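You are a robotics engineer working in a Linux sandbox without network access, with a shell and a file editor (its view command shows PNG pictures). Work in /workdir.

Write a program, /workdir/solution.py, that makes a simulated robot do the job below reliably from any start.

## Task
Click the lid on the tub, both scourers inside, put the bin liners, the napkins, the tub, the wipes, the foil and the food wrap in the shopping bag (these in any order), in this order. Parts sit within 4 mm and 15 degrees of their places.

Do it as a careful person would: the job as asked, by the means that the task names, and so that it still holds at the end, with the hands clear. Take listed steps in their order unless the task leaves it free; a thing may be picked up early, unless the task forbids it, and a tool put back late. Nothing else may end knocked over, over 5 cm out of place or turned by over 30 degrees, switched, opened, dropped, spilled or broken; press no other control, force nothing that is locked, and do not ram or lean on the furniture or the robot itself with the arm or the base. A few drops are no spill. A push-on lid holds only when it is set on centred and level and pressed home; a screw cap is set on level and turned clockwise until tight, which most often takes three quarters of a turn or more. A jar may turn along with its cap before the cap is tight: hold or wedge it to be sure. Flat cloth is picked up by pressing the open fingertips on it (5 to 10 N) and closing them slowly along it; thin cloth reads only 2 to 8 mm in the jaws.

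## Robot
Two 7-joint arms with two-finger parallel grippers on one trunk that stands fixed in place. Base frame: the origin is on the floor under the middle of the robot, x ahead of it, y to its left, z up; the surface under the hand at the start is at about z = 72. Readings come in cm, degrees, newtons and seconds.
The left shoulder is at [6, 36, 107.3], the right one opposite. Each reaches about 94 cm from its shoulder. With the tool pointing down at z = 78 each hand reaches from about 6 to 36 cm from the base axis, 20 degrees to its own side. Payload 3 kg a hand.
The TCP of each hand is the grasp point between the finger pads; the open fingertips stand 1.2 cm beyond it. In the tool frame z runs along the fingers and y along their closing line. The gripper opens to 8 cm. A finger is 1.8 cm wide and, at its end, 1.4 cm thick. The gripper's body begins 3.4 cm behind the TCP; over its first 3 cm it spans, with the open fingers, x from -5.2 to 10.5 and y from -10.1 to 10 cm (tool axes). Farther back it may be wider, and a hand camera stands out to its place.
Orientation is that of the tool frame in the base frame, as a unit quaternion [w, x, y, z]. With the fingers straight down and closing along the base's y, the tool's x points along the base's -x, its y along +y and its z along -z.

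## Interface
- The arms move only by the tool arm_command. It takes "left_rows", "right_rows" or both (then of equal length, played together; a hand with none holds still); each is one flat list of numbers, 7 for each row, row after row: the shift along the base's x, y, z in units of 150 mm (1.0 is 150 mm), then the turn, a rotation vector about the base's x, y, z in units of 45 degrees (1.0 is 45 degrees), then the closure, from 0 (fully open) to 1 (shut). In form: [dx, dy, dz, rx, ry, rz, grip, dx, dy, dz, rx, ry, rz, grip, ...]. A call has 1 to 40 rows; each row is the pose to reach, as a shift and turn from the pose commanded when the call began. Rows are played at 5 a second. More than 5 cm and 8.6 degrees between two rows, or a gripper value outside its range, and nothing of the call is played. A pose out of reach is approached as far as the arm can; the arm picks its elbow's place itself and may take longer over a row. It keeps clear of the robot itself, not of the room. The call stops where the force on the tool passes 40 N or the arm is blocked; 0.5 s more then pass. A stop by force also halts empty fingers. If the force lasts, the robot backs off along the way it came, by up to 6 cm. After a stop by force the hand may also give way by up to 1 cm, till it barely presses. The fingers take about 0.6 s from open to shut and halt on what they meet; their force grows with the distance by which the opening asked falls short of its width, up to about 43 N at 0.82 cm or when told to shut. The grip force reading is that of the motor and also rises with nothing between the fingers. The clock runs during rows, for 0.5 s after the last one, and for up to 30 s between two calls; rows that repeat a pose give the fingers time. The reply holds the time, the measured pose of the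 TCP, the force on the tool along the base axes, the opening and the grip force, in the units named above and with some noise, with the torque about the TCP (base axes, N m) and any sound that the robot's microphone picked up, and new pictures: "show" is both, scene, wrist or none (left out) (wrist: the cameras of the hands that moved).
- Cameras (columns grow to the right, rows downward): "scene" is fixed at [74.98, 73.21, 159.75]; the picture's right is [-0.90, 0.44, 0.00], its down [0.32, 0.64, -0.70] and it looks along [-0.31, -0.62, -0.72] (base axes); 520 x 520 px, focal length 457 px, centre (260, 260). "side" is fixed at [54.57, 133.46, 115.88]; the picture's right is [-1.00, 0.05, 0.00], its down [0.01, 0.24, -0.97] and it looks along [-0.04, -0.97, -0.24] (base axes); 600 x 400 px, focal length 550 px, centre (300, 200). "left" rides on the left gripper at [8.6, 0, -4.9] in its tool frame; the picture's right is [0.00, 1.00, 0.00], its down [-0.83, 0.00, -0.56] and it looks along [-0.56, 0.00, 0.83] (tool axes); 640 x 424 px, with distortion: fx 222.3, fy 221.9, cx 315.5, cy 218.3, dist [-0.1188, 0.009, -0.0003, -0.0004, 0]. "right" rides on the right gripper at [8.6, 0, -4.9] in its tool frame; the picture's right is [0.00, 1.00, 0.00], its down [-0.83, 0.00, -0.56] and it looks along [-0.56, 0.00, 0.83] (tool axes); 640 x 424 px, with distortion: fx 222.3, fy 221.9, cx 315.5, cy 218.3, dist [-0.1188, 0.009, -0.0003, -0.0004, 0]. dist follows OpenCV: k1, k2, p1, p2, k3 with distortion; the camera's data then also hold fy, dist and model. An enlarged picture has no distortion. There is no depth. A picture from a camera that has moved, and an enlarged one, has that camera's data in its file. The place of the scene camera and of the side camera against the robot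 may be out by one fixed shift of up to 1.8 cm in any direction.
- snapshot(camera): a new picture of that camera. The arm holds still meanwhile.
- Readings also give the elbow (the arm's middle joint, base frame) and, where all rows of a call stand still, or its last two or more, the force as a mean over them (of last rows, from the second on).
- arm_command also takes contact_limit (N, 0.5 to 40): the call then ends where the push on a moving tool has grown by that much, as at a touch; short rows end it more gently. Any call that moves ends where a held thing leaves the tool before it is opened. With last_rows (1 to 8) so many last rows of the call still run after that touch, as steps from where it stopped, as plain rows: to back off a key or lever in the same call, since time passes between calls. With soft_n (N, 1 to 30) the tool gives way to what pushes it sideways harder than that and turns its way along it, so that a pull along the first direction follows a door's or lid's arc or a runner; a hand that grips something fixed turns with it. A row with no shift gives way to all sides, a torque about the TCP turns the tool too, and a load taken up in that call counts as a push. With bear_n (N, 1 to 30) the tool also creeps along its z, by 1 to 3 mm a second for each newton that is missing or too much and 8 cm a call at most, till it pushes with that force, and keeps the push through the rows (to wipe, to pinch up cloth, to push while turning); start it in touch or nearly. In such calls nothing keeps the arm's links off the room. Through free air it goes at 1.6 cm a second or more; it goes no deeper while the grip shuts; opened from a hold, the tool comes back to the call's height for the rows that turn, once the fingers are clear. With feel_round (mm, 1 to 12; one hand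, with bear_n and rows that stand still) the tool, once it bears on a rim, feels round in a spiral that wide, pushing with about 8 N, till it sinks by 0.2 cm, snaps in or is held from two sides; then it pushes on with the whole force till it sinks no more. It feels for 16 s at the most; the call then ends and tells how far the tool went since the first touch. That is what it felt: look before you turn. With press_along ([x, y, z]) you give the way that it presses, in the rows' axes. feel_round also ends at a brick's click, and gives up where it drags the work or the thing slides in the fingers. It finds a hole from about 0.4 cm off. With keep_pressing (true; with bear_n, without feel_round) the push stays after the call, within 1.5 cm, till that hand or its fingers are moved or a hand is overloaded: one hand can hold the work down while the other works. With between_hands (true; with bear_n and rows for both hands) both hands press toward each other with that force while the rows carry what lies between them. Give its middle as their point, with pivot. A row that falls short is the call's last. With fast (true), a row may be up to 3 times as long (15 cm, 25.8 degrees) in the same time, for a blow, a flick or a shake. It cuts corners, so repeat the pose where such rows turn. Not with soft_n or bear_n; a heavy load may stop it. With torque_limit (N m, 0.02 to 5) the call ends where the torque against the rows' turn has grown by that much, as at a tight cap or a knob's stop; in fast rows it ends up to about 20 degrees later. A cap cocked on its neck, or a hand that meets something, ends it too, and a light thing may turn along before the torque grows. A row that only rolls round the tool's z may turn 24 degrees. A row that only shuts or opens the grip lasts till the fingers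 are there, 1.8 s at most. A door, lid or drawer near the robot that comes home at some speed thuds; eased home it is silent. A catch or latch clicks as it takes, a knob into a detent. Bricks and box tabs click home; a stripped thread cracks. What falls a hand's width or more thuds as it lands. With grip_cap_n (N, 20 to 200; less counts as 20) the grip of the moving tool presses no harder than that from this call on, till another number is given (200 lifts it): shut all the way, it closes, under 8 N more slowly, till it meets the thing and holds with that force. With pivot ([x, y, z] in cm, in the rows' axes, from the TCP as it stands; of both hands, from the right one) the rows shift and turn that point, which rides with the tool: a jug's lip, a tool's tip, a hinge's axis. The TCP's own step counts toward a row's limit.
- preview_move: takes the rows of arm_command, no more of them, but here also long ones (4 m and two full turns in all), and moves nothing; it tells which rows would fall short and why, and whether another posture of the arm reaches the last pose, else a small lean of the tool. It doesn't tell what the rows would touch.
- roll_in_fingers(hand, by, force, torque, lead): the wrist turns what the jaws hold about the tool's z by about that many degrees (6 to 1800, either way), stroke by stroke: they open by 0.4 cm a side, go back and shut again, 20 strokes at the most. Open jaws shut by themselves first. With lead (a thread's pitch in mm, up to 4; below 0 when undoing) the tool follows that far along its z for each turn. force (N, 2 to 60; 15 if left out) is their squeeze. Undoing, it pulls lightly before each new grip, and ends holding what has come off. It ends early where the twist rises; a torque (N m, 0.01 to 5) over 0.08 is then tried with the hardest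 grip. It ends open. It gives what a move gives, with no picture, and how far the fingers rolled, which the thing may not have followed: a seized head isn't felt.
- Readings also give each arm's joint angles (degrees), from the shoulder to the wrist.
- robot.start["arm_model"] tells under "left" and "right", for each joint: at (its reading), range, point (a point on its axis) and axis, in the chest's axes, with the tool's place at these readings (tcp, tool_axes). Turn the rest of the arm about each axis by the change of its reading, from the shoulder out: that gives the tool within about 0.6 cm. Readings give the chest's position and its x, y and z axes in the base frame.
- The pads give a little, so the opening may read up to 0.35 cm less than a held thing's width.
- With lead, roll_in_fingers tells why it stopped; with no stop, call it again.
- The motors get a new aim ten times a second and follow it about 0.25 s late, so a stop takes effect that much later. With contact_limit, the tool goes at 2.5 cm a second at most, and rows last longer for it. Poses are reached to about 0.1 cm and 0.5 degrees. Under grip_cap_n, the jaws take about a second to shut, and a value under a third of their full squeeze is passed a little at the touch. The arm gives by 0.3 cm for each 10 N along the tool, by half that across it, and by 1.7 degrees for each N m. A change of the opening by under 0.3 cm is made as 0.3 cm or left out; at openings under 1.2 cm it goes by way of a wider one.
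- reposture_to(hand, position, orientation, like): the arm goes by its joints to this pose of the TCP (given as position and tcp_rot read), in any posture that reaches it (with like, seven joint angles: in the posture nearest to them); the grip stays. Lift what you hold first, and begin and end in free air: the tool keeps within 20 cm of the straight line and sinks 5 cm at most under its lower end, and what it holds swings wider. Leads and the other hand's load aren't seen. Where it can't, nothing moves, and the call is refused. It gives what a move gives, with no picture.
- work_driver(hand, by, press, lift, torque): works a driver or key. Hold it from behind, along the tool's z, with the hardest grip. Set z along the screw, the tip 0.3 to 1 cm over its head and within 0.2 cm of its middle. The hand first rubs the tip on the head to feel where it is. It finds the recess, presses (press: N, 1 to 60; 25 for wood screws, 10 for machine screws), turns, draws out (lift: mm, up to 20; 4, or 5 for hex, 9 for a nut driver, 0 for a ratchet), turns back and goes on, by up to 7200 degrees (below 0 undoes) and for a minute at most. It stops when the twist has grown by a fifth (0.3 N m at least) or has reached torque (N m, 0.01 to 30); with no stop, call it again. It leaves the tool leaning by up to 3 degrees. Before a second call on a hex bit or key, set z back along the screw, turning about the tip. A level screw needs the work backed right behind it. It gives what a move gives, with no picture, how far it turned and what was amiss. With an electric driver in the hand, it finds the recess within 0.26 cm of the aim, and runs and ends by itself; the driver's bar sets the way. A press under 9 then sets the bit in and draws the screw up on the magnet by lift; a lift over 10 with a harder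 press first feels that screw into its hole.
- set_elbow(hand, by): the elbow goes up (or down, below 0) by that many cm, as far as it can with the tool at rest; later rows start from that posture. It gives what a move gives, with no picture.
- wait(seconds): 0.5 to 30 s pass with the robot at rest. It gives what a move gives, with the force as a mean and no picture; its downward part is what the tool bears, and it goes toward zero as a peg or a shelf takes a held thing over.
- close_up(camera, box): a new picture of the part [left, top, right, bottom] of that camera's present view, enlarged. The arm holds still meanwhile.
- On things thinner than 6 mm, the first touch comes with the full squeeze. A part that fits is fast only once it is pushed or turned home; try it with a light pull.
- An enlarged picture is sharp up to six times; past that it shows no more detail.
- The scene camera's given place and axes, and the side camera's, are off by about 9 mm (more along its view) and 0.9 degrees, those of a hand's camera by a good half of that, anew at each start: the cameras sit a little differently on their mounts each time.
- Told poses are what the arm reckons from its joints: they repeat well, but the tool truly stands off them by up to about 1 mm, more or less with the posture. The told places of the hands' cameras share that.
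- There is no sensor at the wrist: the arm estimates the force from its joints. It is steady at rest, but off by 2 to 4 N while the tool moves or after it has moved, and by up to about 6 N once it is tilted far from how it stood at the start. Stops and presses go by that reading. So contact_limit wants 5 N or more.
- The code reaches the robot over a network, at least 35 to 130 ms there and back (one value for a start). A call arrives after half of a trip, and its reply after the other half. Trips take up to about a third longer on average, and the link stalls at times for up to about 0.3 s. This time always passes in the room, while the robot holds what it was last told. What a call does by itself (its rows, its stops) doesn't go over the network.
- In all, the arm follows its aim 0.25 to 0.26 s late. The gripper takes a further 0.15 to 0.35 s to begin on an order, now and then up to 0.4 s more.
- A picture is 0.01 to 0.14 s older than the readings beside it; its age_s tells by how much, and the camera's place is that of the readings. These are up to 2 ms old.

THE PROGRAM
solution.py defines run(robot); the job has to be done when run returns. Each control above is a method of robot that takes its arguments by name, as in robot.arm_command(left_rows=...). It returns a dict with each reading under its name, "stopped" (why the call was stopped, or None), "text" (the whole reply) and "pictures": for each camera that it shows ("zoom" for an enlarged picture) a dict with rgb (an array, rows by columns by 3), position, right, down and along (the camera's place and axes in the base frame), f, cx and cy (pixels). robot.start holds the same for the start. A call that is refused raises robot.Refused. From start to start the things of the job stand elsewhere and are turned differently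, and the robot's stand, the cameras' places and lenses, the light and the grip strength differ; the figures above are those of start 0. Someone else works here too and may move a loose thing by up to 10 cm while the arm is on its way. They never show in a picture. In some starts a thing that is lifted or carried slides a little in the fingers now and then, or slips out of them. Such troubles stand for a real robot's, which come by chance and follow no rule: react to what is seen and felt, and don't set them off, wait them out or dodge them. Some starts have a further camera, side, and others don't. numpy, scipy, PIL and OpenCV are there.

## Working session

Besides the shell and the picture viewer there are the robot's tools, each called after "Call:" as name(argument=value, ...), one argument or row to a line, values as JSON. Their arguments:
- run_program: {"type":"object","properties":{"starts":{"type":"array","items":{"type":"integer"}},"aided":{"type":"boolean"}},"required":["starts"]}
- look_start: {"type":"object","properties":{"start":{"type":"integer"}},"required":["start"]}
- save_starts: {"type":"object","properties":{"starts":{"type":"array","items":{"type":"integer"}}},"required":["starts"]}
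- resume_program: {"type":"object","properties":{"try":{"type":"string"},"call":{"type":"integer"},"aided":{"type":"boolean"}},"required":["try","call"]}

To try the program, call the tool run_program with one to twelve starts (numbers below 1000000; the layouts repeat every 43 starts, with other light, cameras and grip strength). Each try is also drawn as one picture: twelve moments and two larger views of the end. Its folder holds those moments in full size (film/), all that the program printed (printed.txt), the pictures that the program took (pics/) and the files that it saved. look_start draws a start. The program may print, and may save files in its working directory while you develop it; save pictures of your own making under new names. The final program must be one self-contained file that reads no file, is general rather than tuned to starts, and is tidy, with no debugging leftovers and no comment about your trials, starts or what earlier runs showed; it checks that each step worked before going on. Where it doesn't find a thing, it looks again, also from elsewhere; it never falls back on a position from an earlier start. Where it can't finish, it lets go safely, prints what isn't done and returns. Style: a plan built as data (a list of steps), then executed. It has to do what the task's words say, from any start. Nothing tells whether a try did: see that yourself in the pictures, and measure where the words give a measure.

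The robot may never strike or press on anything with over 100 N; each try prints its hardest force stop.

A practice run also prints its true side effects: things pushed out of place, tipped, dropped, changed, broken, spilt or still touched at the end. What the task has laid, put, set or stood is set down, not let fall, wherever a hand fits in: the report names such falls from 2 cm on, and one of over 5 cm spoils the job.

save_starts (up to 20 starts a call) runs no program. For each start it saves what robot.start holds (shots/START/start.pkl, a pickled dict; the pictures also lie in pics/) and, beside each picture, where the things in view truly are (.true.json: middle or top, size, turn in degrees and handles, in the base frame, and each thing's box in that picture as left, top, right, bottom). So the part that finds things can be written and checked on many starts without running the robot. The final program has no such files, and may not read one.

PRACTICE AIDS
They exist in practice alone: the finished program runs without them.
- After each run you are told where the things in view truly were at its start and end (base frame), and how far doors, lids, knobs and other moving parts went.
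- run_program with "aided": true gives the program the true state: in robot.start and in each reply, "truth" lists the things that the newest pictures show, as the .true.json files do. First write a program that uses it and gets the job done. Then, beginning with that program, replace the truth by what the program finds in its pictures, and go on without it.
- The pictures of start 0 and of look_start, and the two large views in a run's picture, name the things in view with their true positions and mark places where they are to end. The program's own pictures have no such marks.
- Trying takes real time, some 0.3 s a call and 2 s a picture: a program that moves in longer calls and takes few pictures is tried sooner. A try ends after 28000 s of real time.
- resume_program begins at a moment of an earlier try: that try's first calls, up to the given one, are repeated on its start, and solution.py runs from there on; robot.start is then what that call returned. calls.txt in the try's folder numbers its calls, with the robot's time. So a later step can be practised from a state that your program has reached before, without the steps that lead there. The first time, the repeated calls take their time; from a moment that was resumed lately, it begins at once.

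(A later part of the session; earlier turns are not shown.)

View /workdir/runs/086_start1011/film.png

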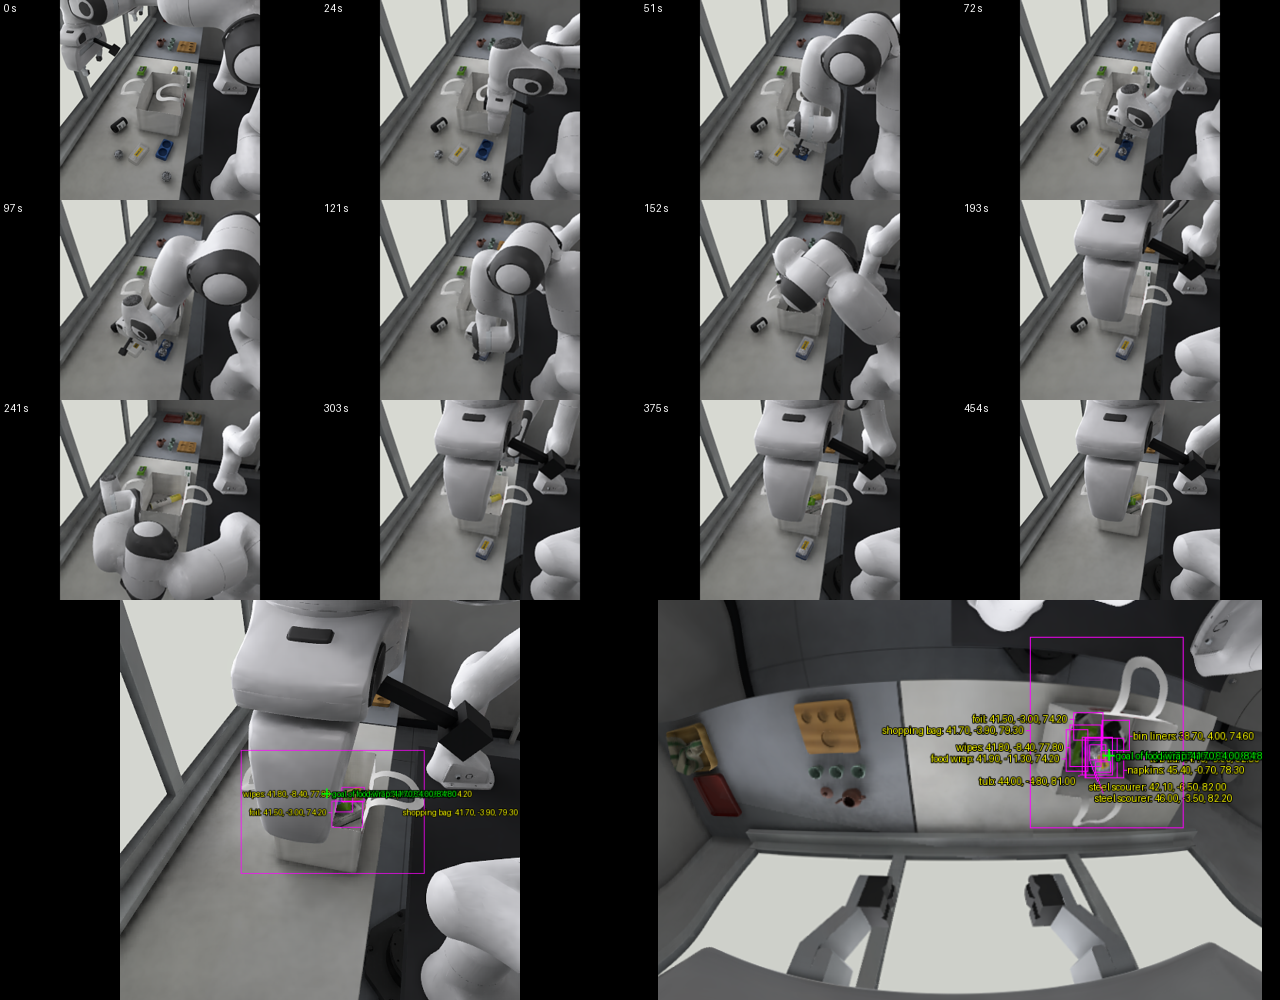

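```bash
cd /workdir; ls; ls dev src; wc -l src/*; cat src/f_job.py
```

```text
dev
pics
runs
shots
solution.py
src
start0
dev:
aided_eyes.py
base0.py
build.sh
cam.py
cases.py
chaos.py
dbg.py
ds.py
e1.py
e2.py
e3.py
e4.py
e5.py
e6.py
e7.py
ed.py
eye.py
fallback_047.py
fallback_061.py
fallback_070.py
fallback_086.py
feas.py
last.py
lg.sh
m.py
mc.py
mock.py
mocksum.sh
mont.py
pack.py
pack2.py
resume.py
shots.py
trace.py
truths.py
tumble.py
vis.py
x1.py
x2.py
x3.py
x4.py
x5.py
x6.py
x7.py
xa.sh
xv.sh

src:
a_geometry.py
b_world.py
c_planner.py
d_arms.py
e_eyes.py
f_job.py
  218 src/a_geometry.py
  157 src/b_world.py
  426 src/c_planner.py
  167 src/d_arms.py
  558 src/e_eyes.py
  482 src/f_job.py
 2008 total


# --------------------------------------------------------------------------- the job

TRIES = 5
LID_LEAD = 0.35


@dataclass
class Load:
    """The thing in the working hand."""
    name: str
    solid: Solid
    grip: Grip
    facing: float = 1.0     # -1 where its heading is opposite to the hand's


class Job:
    def __init__(self, robot):
        self.robot = robot
        self.world = World()
        self.arms = Arms(robot)
        self.planner = Planner(self.world, self.arms)
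        self.eyes = Eyes(robot, self.world, self.arms)
        self.load = None
        self.round = 0      # how often the present step has been tried before

    # ---- getting about and finding things

    def approach(self, choose):
        """Go to the way that choose(last choice) gives, looking and choosing anew until it holds."""
        arms, way = self.arms, None
        for _ in range(8):
            last, way = way, choose(way)
            if way is None:
                return None
            hand, here = way.hand, arms.pose[way.hand]
            looked, in_bag = last and last.hand == hand, way.goal and way.goal.in_bag
            if looked and not in_bag and here.is_near(last.hover, 1.0, 5) and way.end.is_near(last.end, 1.0, 5):
                way = replace(way, high=last.high, hover=last.hover)
            lookout = way.high if in_bag else way.hover
            if looked and here.is_near(lookout, 2.0, 10):
                arms.go(hand, lookout)
                arms.way = way
                return way
            if looked and here.is_near(way.high, 6.0, 20):
                arms.go(hand, way.high, lookout)
                arms.way = way
            elif (hand == arms.working and arms.way and lookout is way.hover
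                  and self.planner.is_clear(hand, here, way.hover, self.load)):
                arms.go(hand, way.hover)
                arms.way = way
            else:
                arms.travel(hand, way.high)
                if not self.load:
                    arms.open(hand, MAX_OPENING)
            self.eyes.observe(hand, self.load)
        raise Setback('the place keeps changing')

    def look_round(self, targets, height, is_enough, slant=0.45):
        """Look down at one point after another, each time from a new side, till it is enough."""
        cameras = []
        for target in targets:
            if is_enough():
                break
            self.arms.leave()
            view = self.planner.viewpoint(target, height, slant, cameras)
            if view:
                self.arms.travel(*view)
                cameras.append(self.eyes.observe(view[0]))
        return is_enough()

    def find(self, name):
        """Where the thing lies; one that has been lost is looked for, first where it was."""
        world = self.world
        if not world.knows(name) and not self.load:
            targets = [world.table.outer([x, y, 0]) for y, x in product((32, -32, 48, -48, 0), (-14, 14))]
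            if name in world.loose:
                last = world.loose[name].centre * [1, 1, 0] + TABLE_Z * UP
                targets = [last] * 3 + sorted(targets, key=lambda target: np.linalg.norm(target - last))
            height, slant = ((38, 0.45), (30, 0.15), (45, 0.6))[self.round % 3]
            self.look_round(targets, height, lambda: world.knows(name) or name not in world.unbagged(), slant)
        if world.knows(name):
            return world.loose[name]
        if name in SLOTS and world.is_lost(name) and world.bag.distance(world.loose[name].centre) < -1:
            world.pack(name, world.rested_in_bag(replace(world.loose.pop(name), doubt=UNCHECKED), 1.0)[0])
            raise Setback(f'no sign of the {name}, lost over the bag, on the table: counted as in the bag')
        raise Setback(f'no sign of the {name} on the table')

    def inspect(self, name):
        """Place the thing exactly, from close by; on a later try afresh and at another slant."""
        loose, solid = self.world.loose, self.find(name)
        if self.round:
            loose[name] = replace(solid, doubt=UNCHECKED)
        self.look_round([solid.centre] * 2, 30, lambda: name not in loose or loose[name].doubt < 0.3,
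                        slant=0.15 * (1 + self.round % 3))
        return self.find(name)

    def look_into_bag(self, is_enough):
        return self.look_round([self.world.bag.centre] * 3, 45, is_enough, slant=0.15)

    # ---- taking and setting down

    def take(self, name, goals, limit=np.inf):
        """Take the thing in a grip that also serves one of the goals(); False if there is none."""
        def choose(last):
            self.find(name)
            return self.planner.transfer(name, goals(), limit, last)

        way = self.approach(choose)
        if way is None:
            return False
        self.descend(way, name)
        if not self.arms.clasp(way.hand, KINDS[name]):
            raise Setback(f'the fingers missed the {name}', name)
        self.world.drooping = None
        solid = self.world.loose.pop(name)
        self.load = Load(name, solid, way.grip.carrying(solid), np.sign(heading(solid.yaw) @ heading(way.end.yaw)))
        self.arms.play(way.hand, [way.end.raised(0.7), way.end.towards(way.near, 0.55), way.near])
        self.check_load()
        self.arms.go(way.hand, way.hover, step=2.0)
        return True

    def descend(self, way, name):
        """Lower the open fingers round the thing, with a last look from just over it."""
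        self.arms.open(way.hand, way.opening)
        self.arms.go(way.hand, way.near, step=2.5)
        if self.round == 0 and self.eyes.has_moved(way.hand, name):
            raise Setback(f'the place of the {name} has changed', name)
        if self.arms.feel(way.hand, way.end) > 0.35:
            raise Setback(f'the fingers met something over the {name}', name)

    def check_load(self):
        if not self.arms.holds(self.arms.working):
            raise Setback(f'the {self.load.name} slipped out')
        if self.load.name == 'closed tub' and not self.is_latched():
            raise Setback('the lid came off')

    def bring(self, goals):
        """Carry the load to just over one of the goals(); returns the way, or None."""
        hand = self.arms.working

        def choose(_):
            self.check_load()
            return self.planner.placement(self.load.name, hand, self.load.grip, goals())

        way = self.approach(choose)
        if way:
            self.arms.go(hand, way.hover, way.near, way.end.shifted(1.5 * UP), step=2.5)
            self.check_load()
        return way

    def release(self, way, below):
        """Lower the load till it touches or is that far below its place, let go and draw back."""
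        self.arms.feel(way.hand, way.end.shifted(-below * UP), step=0.25)
        self.arms.open(way.hand, way.opening)
        self.load = None
        self.arms.go(way.hand, way.near, step=1.5)
        self.arms.go(way.hand, way.hover, step=2.5)

    def set_down(self, goals):
        """Set the load down at one of the goals(); False if the hand can reach none."""
        name = self.load.name
        way = self.bring(goals)
        if way is None:
            return False
        there = replace(way.goal.solid, doubt=UNCHECKED)
        if way.goal.in_bag:
            self.world.pack(name, there)
        else:
            self.world.loose[name] = there
        self.release(way, -0.1 if KINDS[name].tilt else 0.6 if way.goal.in_bag else 0.1)
        if way.goal.in_bag:
            self.arms.leave()
        self.eyes.observe(way.hand)
        return True

    def put_aside(self):
        load = self.load
        here = load.grip.held(load.solid, self.arms.pose[self.arms.working])
        spots = self.planner.free_spots(load.name, here, tuple(SHOULDERS))
        if not self.set_down(lambda: spots) and not self.set_down(lambda: [Goal(load.solid)]):
            raise Setback(f'there is no free place for the {load.name}')

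    def make_handy(self, name, hands):
        """Move the thing to where one of the hands has free access: carry it, or else push or roll it."""
        spots = self.planner.free_spots(name, self.inspect(name), hands)
        plan = None if self.take(name, lambda: spots, limit=12.0) else self.planner.shove(name)
        if plan is None:
            if not self.load and not self.take(name, lambda: spots):
                raise Setback(f'no hand can get at the {name}', name)
            if not self.set_down(lambda: spots):
                self.put_aside()
            return
        way, stroke, gain = plan
        self.arms.travel(way.hand, way.high)
        self.arms.open(way.hand, way.opening)
        self.arms.way = way
        self.arms.go(way.hand, way.hover, way.near, step=2.5)
        if self.arms.feel(way.hand, way.end) < 0.8:
            self.arms.feel(way.hand, way.end.shifted(stroke), step=0.5, force=15)
            self.world.loose[name] = replace(self.world.loose[name].shifted(gain), doubt=UNCHECKED)
            self.arms.go(way.hand, self.arms.pose[way.hand].shifted(6 * UP - 0.5 * unit(stroke)), step=2.0)
            self.arms.way = None
        self.arms.leave()
        self.eyes.observe(way.hand)

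    def fetch(self, name, goals):
        """Get the thing into a hand that can take it to one of the goals()."""
        for _ in range(4):
            if self.take(name, goals, limit=7.0):
                return
            grip = Grip(0.0, self.find(name).size[2] / 2 - KINDS[name].depth, 0.0)
            able = [hand for hand in SHOULDERS
                    if next(self.planner.ways_to_put(name, hand, grip, goals()), None)] or list(SHOULDERS)
            if any(self.planner.is_handy(name, self.find(name), hand) for hand in able):
                break
            self.make_handy(name, able)
        if not self.take(name, goals):
            raise Setback(f'no hand can take the {name} to its place', name)

    def bring_to_tub(self, name, goals):
        """Get the tub into the open, and the thing to just over one of the goals() on it."""
        for _ in range(4):
            tub = self.find('tub')
            if not any(self.planner.is_handy('tub', tub, hand) for hand in SHOULDERS):
                self.make_handy('tub', tuple(SHOULDERS))
        self.fetch(name, goals)
        way = self.bring(goals)
        if way is None:
            raise Setback('the tub is out of reach')
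        return way

    # ---- the steps of the plan

    def survey(self):
        world = self.world
        for hand in SHOULDERS:
            self.eyes.observe(hand, picture=None if self.arms.working else self.robot.start['pictures'][hand])
        if not self.look_round([vec(50, y, TABLE_Z) for y in (0, 25, -25)], 50, lambda: world.table):
            raise Setback('no sign of the table')
        targets = [world.table.outer([x, y, 0]) for x, y in product((-9, 9), (0, 20, -20, 40, -40))]
        if not self.look_round(targets, 45, lambda: world.bag, slant=0.15):
            raise Setback('no sign of the bag')
        self.look_into_bag(lambda: world.bag.doubt < 0.5)
        for side in (-1, 1):
            self.look_round([world.table.outer([0, 33 * side, 0])], 45, lambda: False)

    def is_bag_found(self):
        return self.world.bag

    def find_things(self):
        for name in self.world.unbagged():
            self.find(name)

    def are_things_found(self):
        return all(name in self.world.loose for name in self.world.unbagged())

    def seat_scourer(self, _):
        def pockets():
            self.find('tub')
            return [Goal(world.pocket(end).shifted(0.5 * UP), beside=('tub',))
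                    for end in (1, -1) if end not in world.seated.values()]

        world = self.world
        name = next(name for name in SCOURERS if name not in world.seated)
        way = self.bring_to_tub(name, pockets)
        world.lose(name, way.goal.solid)
        self.release(way, 0.0)
        self.eyes.observe(way.hand)
        self.look_round([way.goal.solid.centre] * 3, 26, lambda: name in world.seated or world.loose[name].doubt < 0.25)

    def are_seated(self, number):
        return len(self.world.seated) >= number

    def set_lid_on(self):
        """Lay the lid on the tub, a little off along it so that a known end sinks over the neck."""
        def seat():
            tub = self.find('tub')
            if not self.are_seated(len(SCOURERS)):
                raise Setback('a scourer is not in its pocket')
            return [Goal(KINDS['lid'].at(*tub.outer([LID_LEAD, 0, 0])[:2], tub.yaw, tub.top), beside=('tub',))]

        way = self.bring_to_tub('lid', seat)
        self.world.cover()
        self.arms.sounds.clear()
        self.release(way, -0.08)
        self.eyes.observe(way.hand)

    def is_covered(self):
        return self.world.covered

    def over_tub(self, depth):
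        """Bring a hand upright over the covered tub; returns its way down to that depth."""
        way = self.approach(lambda _: self.planner.first_followable(
            self.planner.ways_straight_down('closed tub', self.find('closed tub'), SHOULDERS, depth)))
        if way is None:
            raise Setback('the tub is out of reach')
        return way

    def click_lid(self):
        """Work the loose lid home from either end; one that will not go is taken off again."""
        for direction in (-1, 1):
            way = self.over_tub(2.3)
            self.slide_lid(way, direction)
            self.press_lid(way)
            if self.is_latched():
                self.eyes.observe(way.hand)
                return
        way = self.over_tub(0.5)
        self.descend(way, 'closed tub')
        self.arms.clasp(way.hand, KINDS['lid'])
        self.hold_bare_lid()
        self.arms.go(way.hand, way.near, way.hover, step=2.0)
        raise Setback('the lid does not click')

    def slide_lid(self, way, direction):
        """Centre the lid on the tub between the jaws, then slide it till it drags the tub along."""
        arms, hand, kind, tub = self.arms, way.hand, KINDS['closed tub'], self.world.loose['closed tub']
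        self.descend(way, 'closed tub')
        arms.clasp(hand, kind)
        arms.open(hand, 6.3)
        upper = way.end.shifted(1.6 * UP)
        arms.go(hand, upper, step=1.0)
        arms.clasp(hand, kind)
        slide = direction * 0.9 * heading(tub.yaw)
        arms.go(hand, upper.shifted(slide + 0.05 * UP), step=0.25)
        arms.open(hand, 6.6)
        self.world.loose['closed tub'] = replace(tub.shifted(slide), doubt=UNCHECKED)

    def press_lid(self, way):
        arms, hand, tub = self.arms, way.hand, self.world.loose['closed tub']
        top = replace(way.end, at=tub.outer([0, 0, tub.size[2] / 2 + FINGERTIP]))
        arms.go(hand, top.shifted(1.5 * UP), step=1.5)
        arms.open(hand, 3.0)
        arms.go(hand, top.shifted(0.6 * UP), step=0.5)
        for force in (24, 36):
            if not self.is_latched():
                arms.feel(hand, top.shifted(-1.5 * UP), step=0.12, force=force)
                arms.go(hand, top.shifted(0.9 * UP), step=0.5)
        arms.go(hand, way.hover, step=2.5)
        arms.open(hand, MAX_OPENING)

    def hold_bare_lid(self):
        """Note that the hand has the lid without the tub."""
        self.world.uncover()
        lid = self.world.loose.pop('lid')
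        self.load = Load('lid', lid, Grip(0.0, lid.size[2] / 2 - KINDS['lid'].depth, 0.0))

    def is_latched(self):
        return self.world.covered and self.arms.sounds[-1:] == ['snap']

    def look_at_handles(self):
        self.world.drooping = None
        self.look_into_bag(lambda: self.world.drooping is not None)

    def fold_handle_out(self):
        world, arms = self.world, self.arms
        world.bag = replace(world.bag, doubt=UNCHECKED)
        self.look_at_handles()
        if not world.drooping:
            return
        plan = self.planner.handle_arc(world.drooping[0])
        if plan is None:
            raise Setback('no hand reaches the handle')
        hand, (above, pinch, *arc, clear) = plan
        arms.travel(hand, above)
        arms.open(hand, 5.6)
        arms.go(hand, pinch, step=2.5)
        arms.shut(hand)
        arms.play(hand, [pose for a, b in zip([pinch] + arc, arc) for pose in between(a, b, 2.0, 7.0)])
        arms.open(hand, MAX_OPENING)
        arms.go(hand, clear, step=2.5)
        world.bag = replace(world.bag, doubt=UNCHECKED)
        self.look_at_handles()

    def is_opening_free(self):
        return self.world.drooping == [] or not self.world.loose

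    def put_in_bag(self, name):
        def places():
            return self.planner.bag_goals(name, leeway=self.round)

        self.fetch(name, places)
        if not self.set_down(places):
            raise Setback(f'there is no way into the bag for the {name} in this grip')
        self.look_at_handles()
        if not self.look_into_bag(lambda: self.world.packed[name].doubt < UNCHECKED):
            print(f'Set down in the bag, but not to be made out there: the {name}')

    def is_bagged(self, name):
        return name in self.world.packed

    # ---- carrying the plan out

    def recover(self):
        """After a setback: hold nothing, stand clear and see what has happened."""
        arms, world, hand, load = self.arms, self.world, self.arms.working, self.load
        if hand is None:
            return
        if load and (not arms.holds(hand) or load.name == 'closed tub' and not self.is_latched()):
            world.lose(load.name, load.grip.held(load.solid, arms.pose[hand]))
            self.load = None
            if arms.holds(hand):
                self.hold_bare_lid()
        if self.load:
            self.put_aside()
        arms.open(hand, max(arms.width(hand), arms.way.opening) if arms.way else MAX_OPENING)
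        arms.leave()
        arms.open(hand, MAX_OPENING)
        self.eyes.observe(hand)

    def withdraw(self):
        """Park the working hand; anything still in it is first lowered onto what lies beneath."""
        arms, hand = self.arms, self.arms.working
        if hand is None:
            return
        if self.load:
            arms.feel(hand, arms.pose[hand].level_with(TABLE_Z + FINGERTIP), step=0.5)
            arms.open(hand, MAX_OPENING)
            self.load = arms.way = None
        arms.leave()
        arms.go(hand, PARKED[hand])

    def attempt(self, action, *arguments):
        """Whether the action ran through. Any fault counts as a setback, so that a load is still set down."""
        try:
            action(self, *arguments)
            return True
        except Exception as setback:
            print(f'Setback: {setback}')
            suspect = getattr(setback, 'suspect', None)
            if suspect in self.world.loose:
                self.world.lose(suspect, self.world.loose[suspect])
            return False

    def carry_out(self, plan):
        """Work on the first step that is not done till none is left; returns those not done."""
        def undone():
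            return [step for step in plan if not step.is_done(self, *step.arguments)]

        tries = Counter()
        while True:
            step = next((step for step in undone() if step.vital or tries[step] < TRIES), None)
            if step is None or tries[step] == TRIES:
                return undone()
            self.round = tries[step]
            tries[step] += 1
            if not self.attempt(step.action, *step.arguments):
                if not any(self.attempt(Job.recover) for _ in range(TRIES)):
                    return undone()


@dataclass(frozen=True)
class Step:
    title: str
    action: object
    is_done: object
    arguments: tuple = ()
    vital: bool = True      # whether the later steps have to wait for it


PLAN = [
    Step('find the bag', Job.survey, Job.is_bag_found),
    Step('find the things', Job.find_things, Job.are_things_found, vital=False),
    Step('seat the first scourer', Job.seat_scourer, Job.are_seated, (1,)),
    Step('seat the second scourer', Job.seat_scourer, Job.are_seated, (2,)),
    Step('set the lid on the tub', Job.set_lid_on, Job.is_covered),
    Step('click the lid home', Job.click_lid, Job.is_latched),
    Step('fold the handles out of the way', Job.fold_handle_out, Job.is_opening_free, vital=False),
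    *(Step(f'bag the {name}', Job.put_in_bag, Job.is_bagged, (name,), vital=False) for name in SLOTS),
]


def run(robot):
    job = Job(robot)
    undone = job.carry_out(PLAN)
    if undone and not job.load:
        # What was hemmed in or hidden may be free, now that other things are gone.
        undone = job.carry_out(PLAN)
    job.attempt(Job.withdraw)
    print('Not done: ' + '; '.join(step.title for step in undone) if undone else 'Done.')
```

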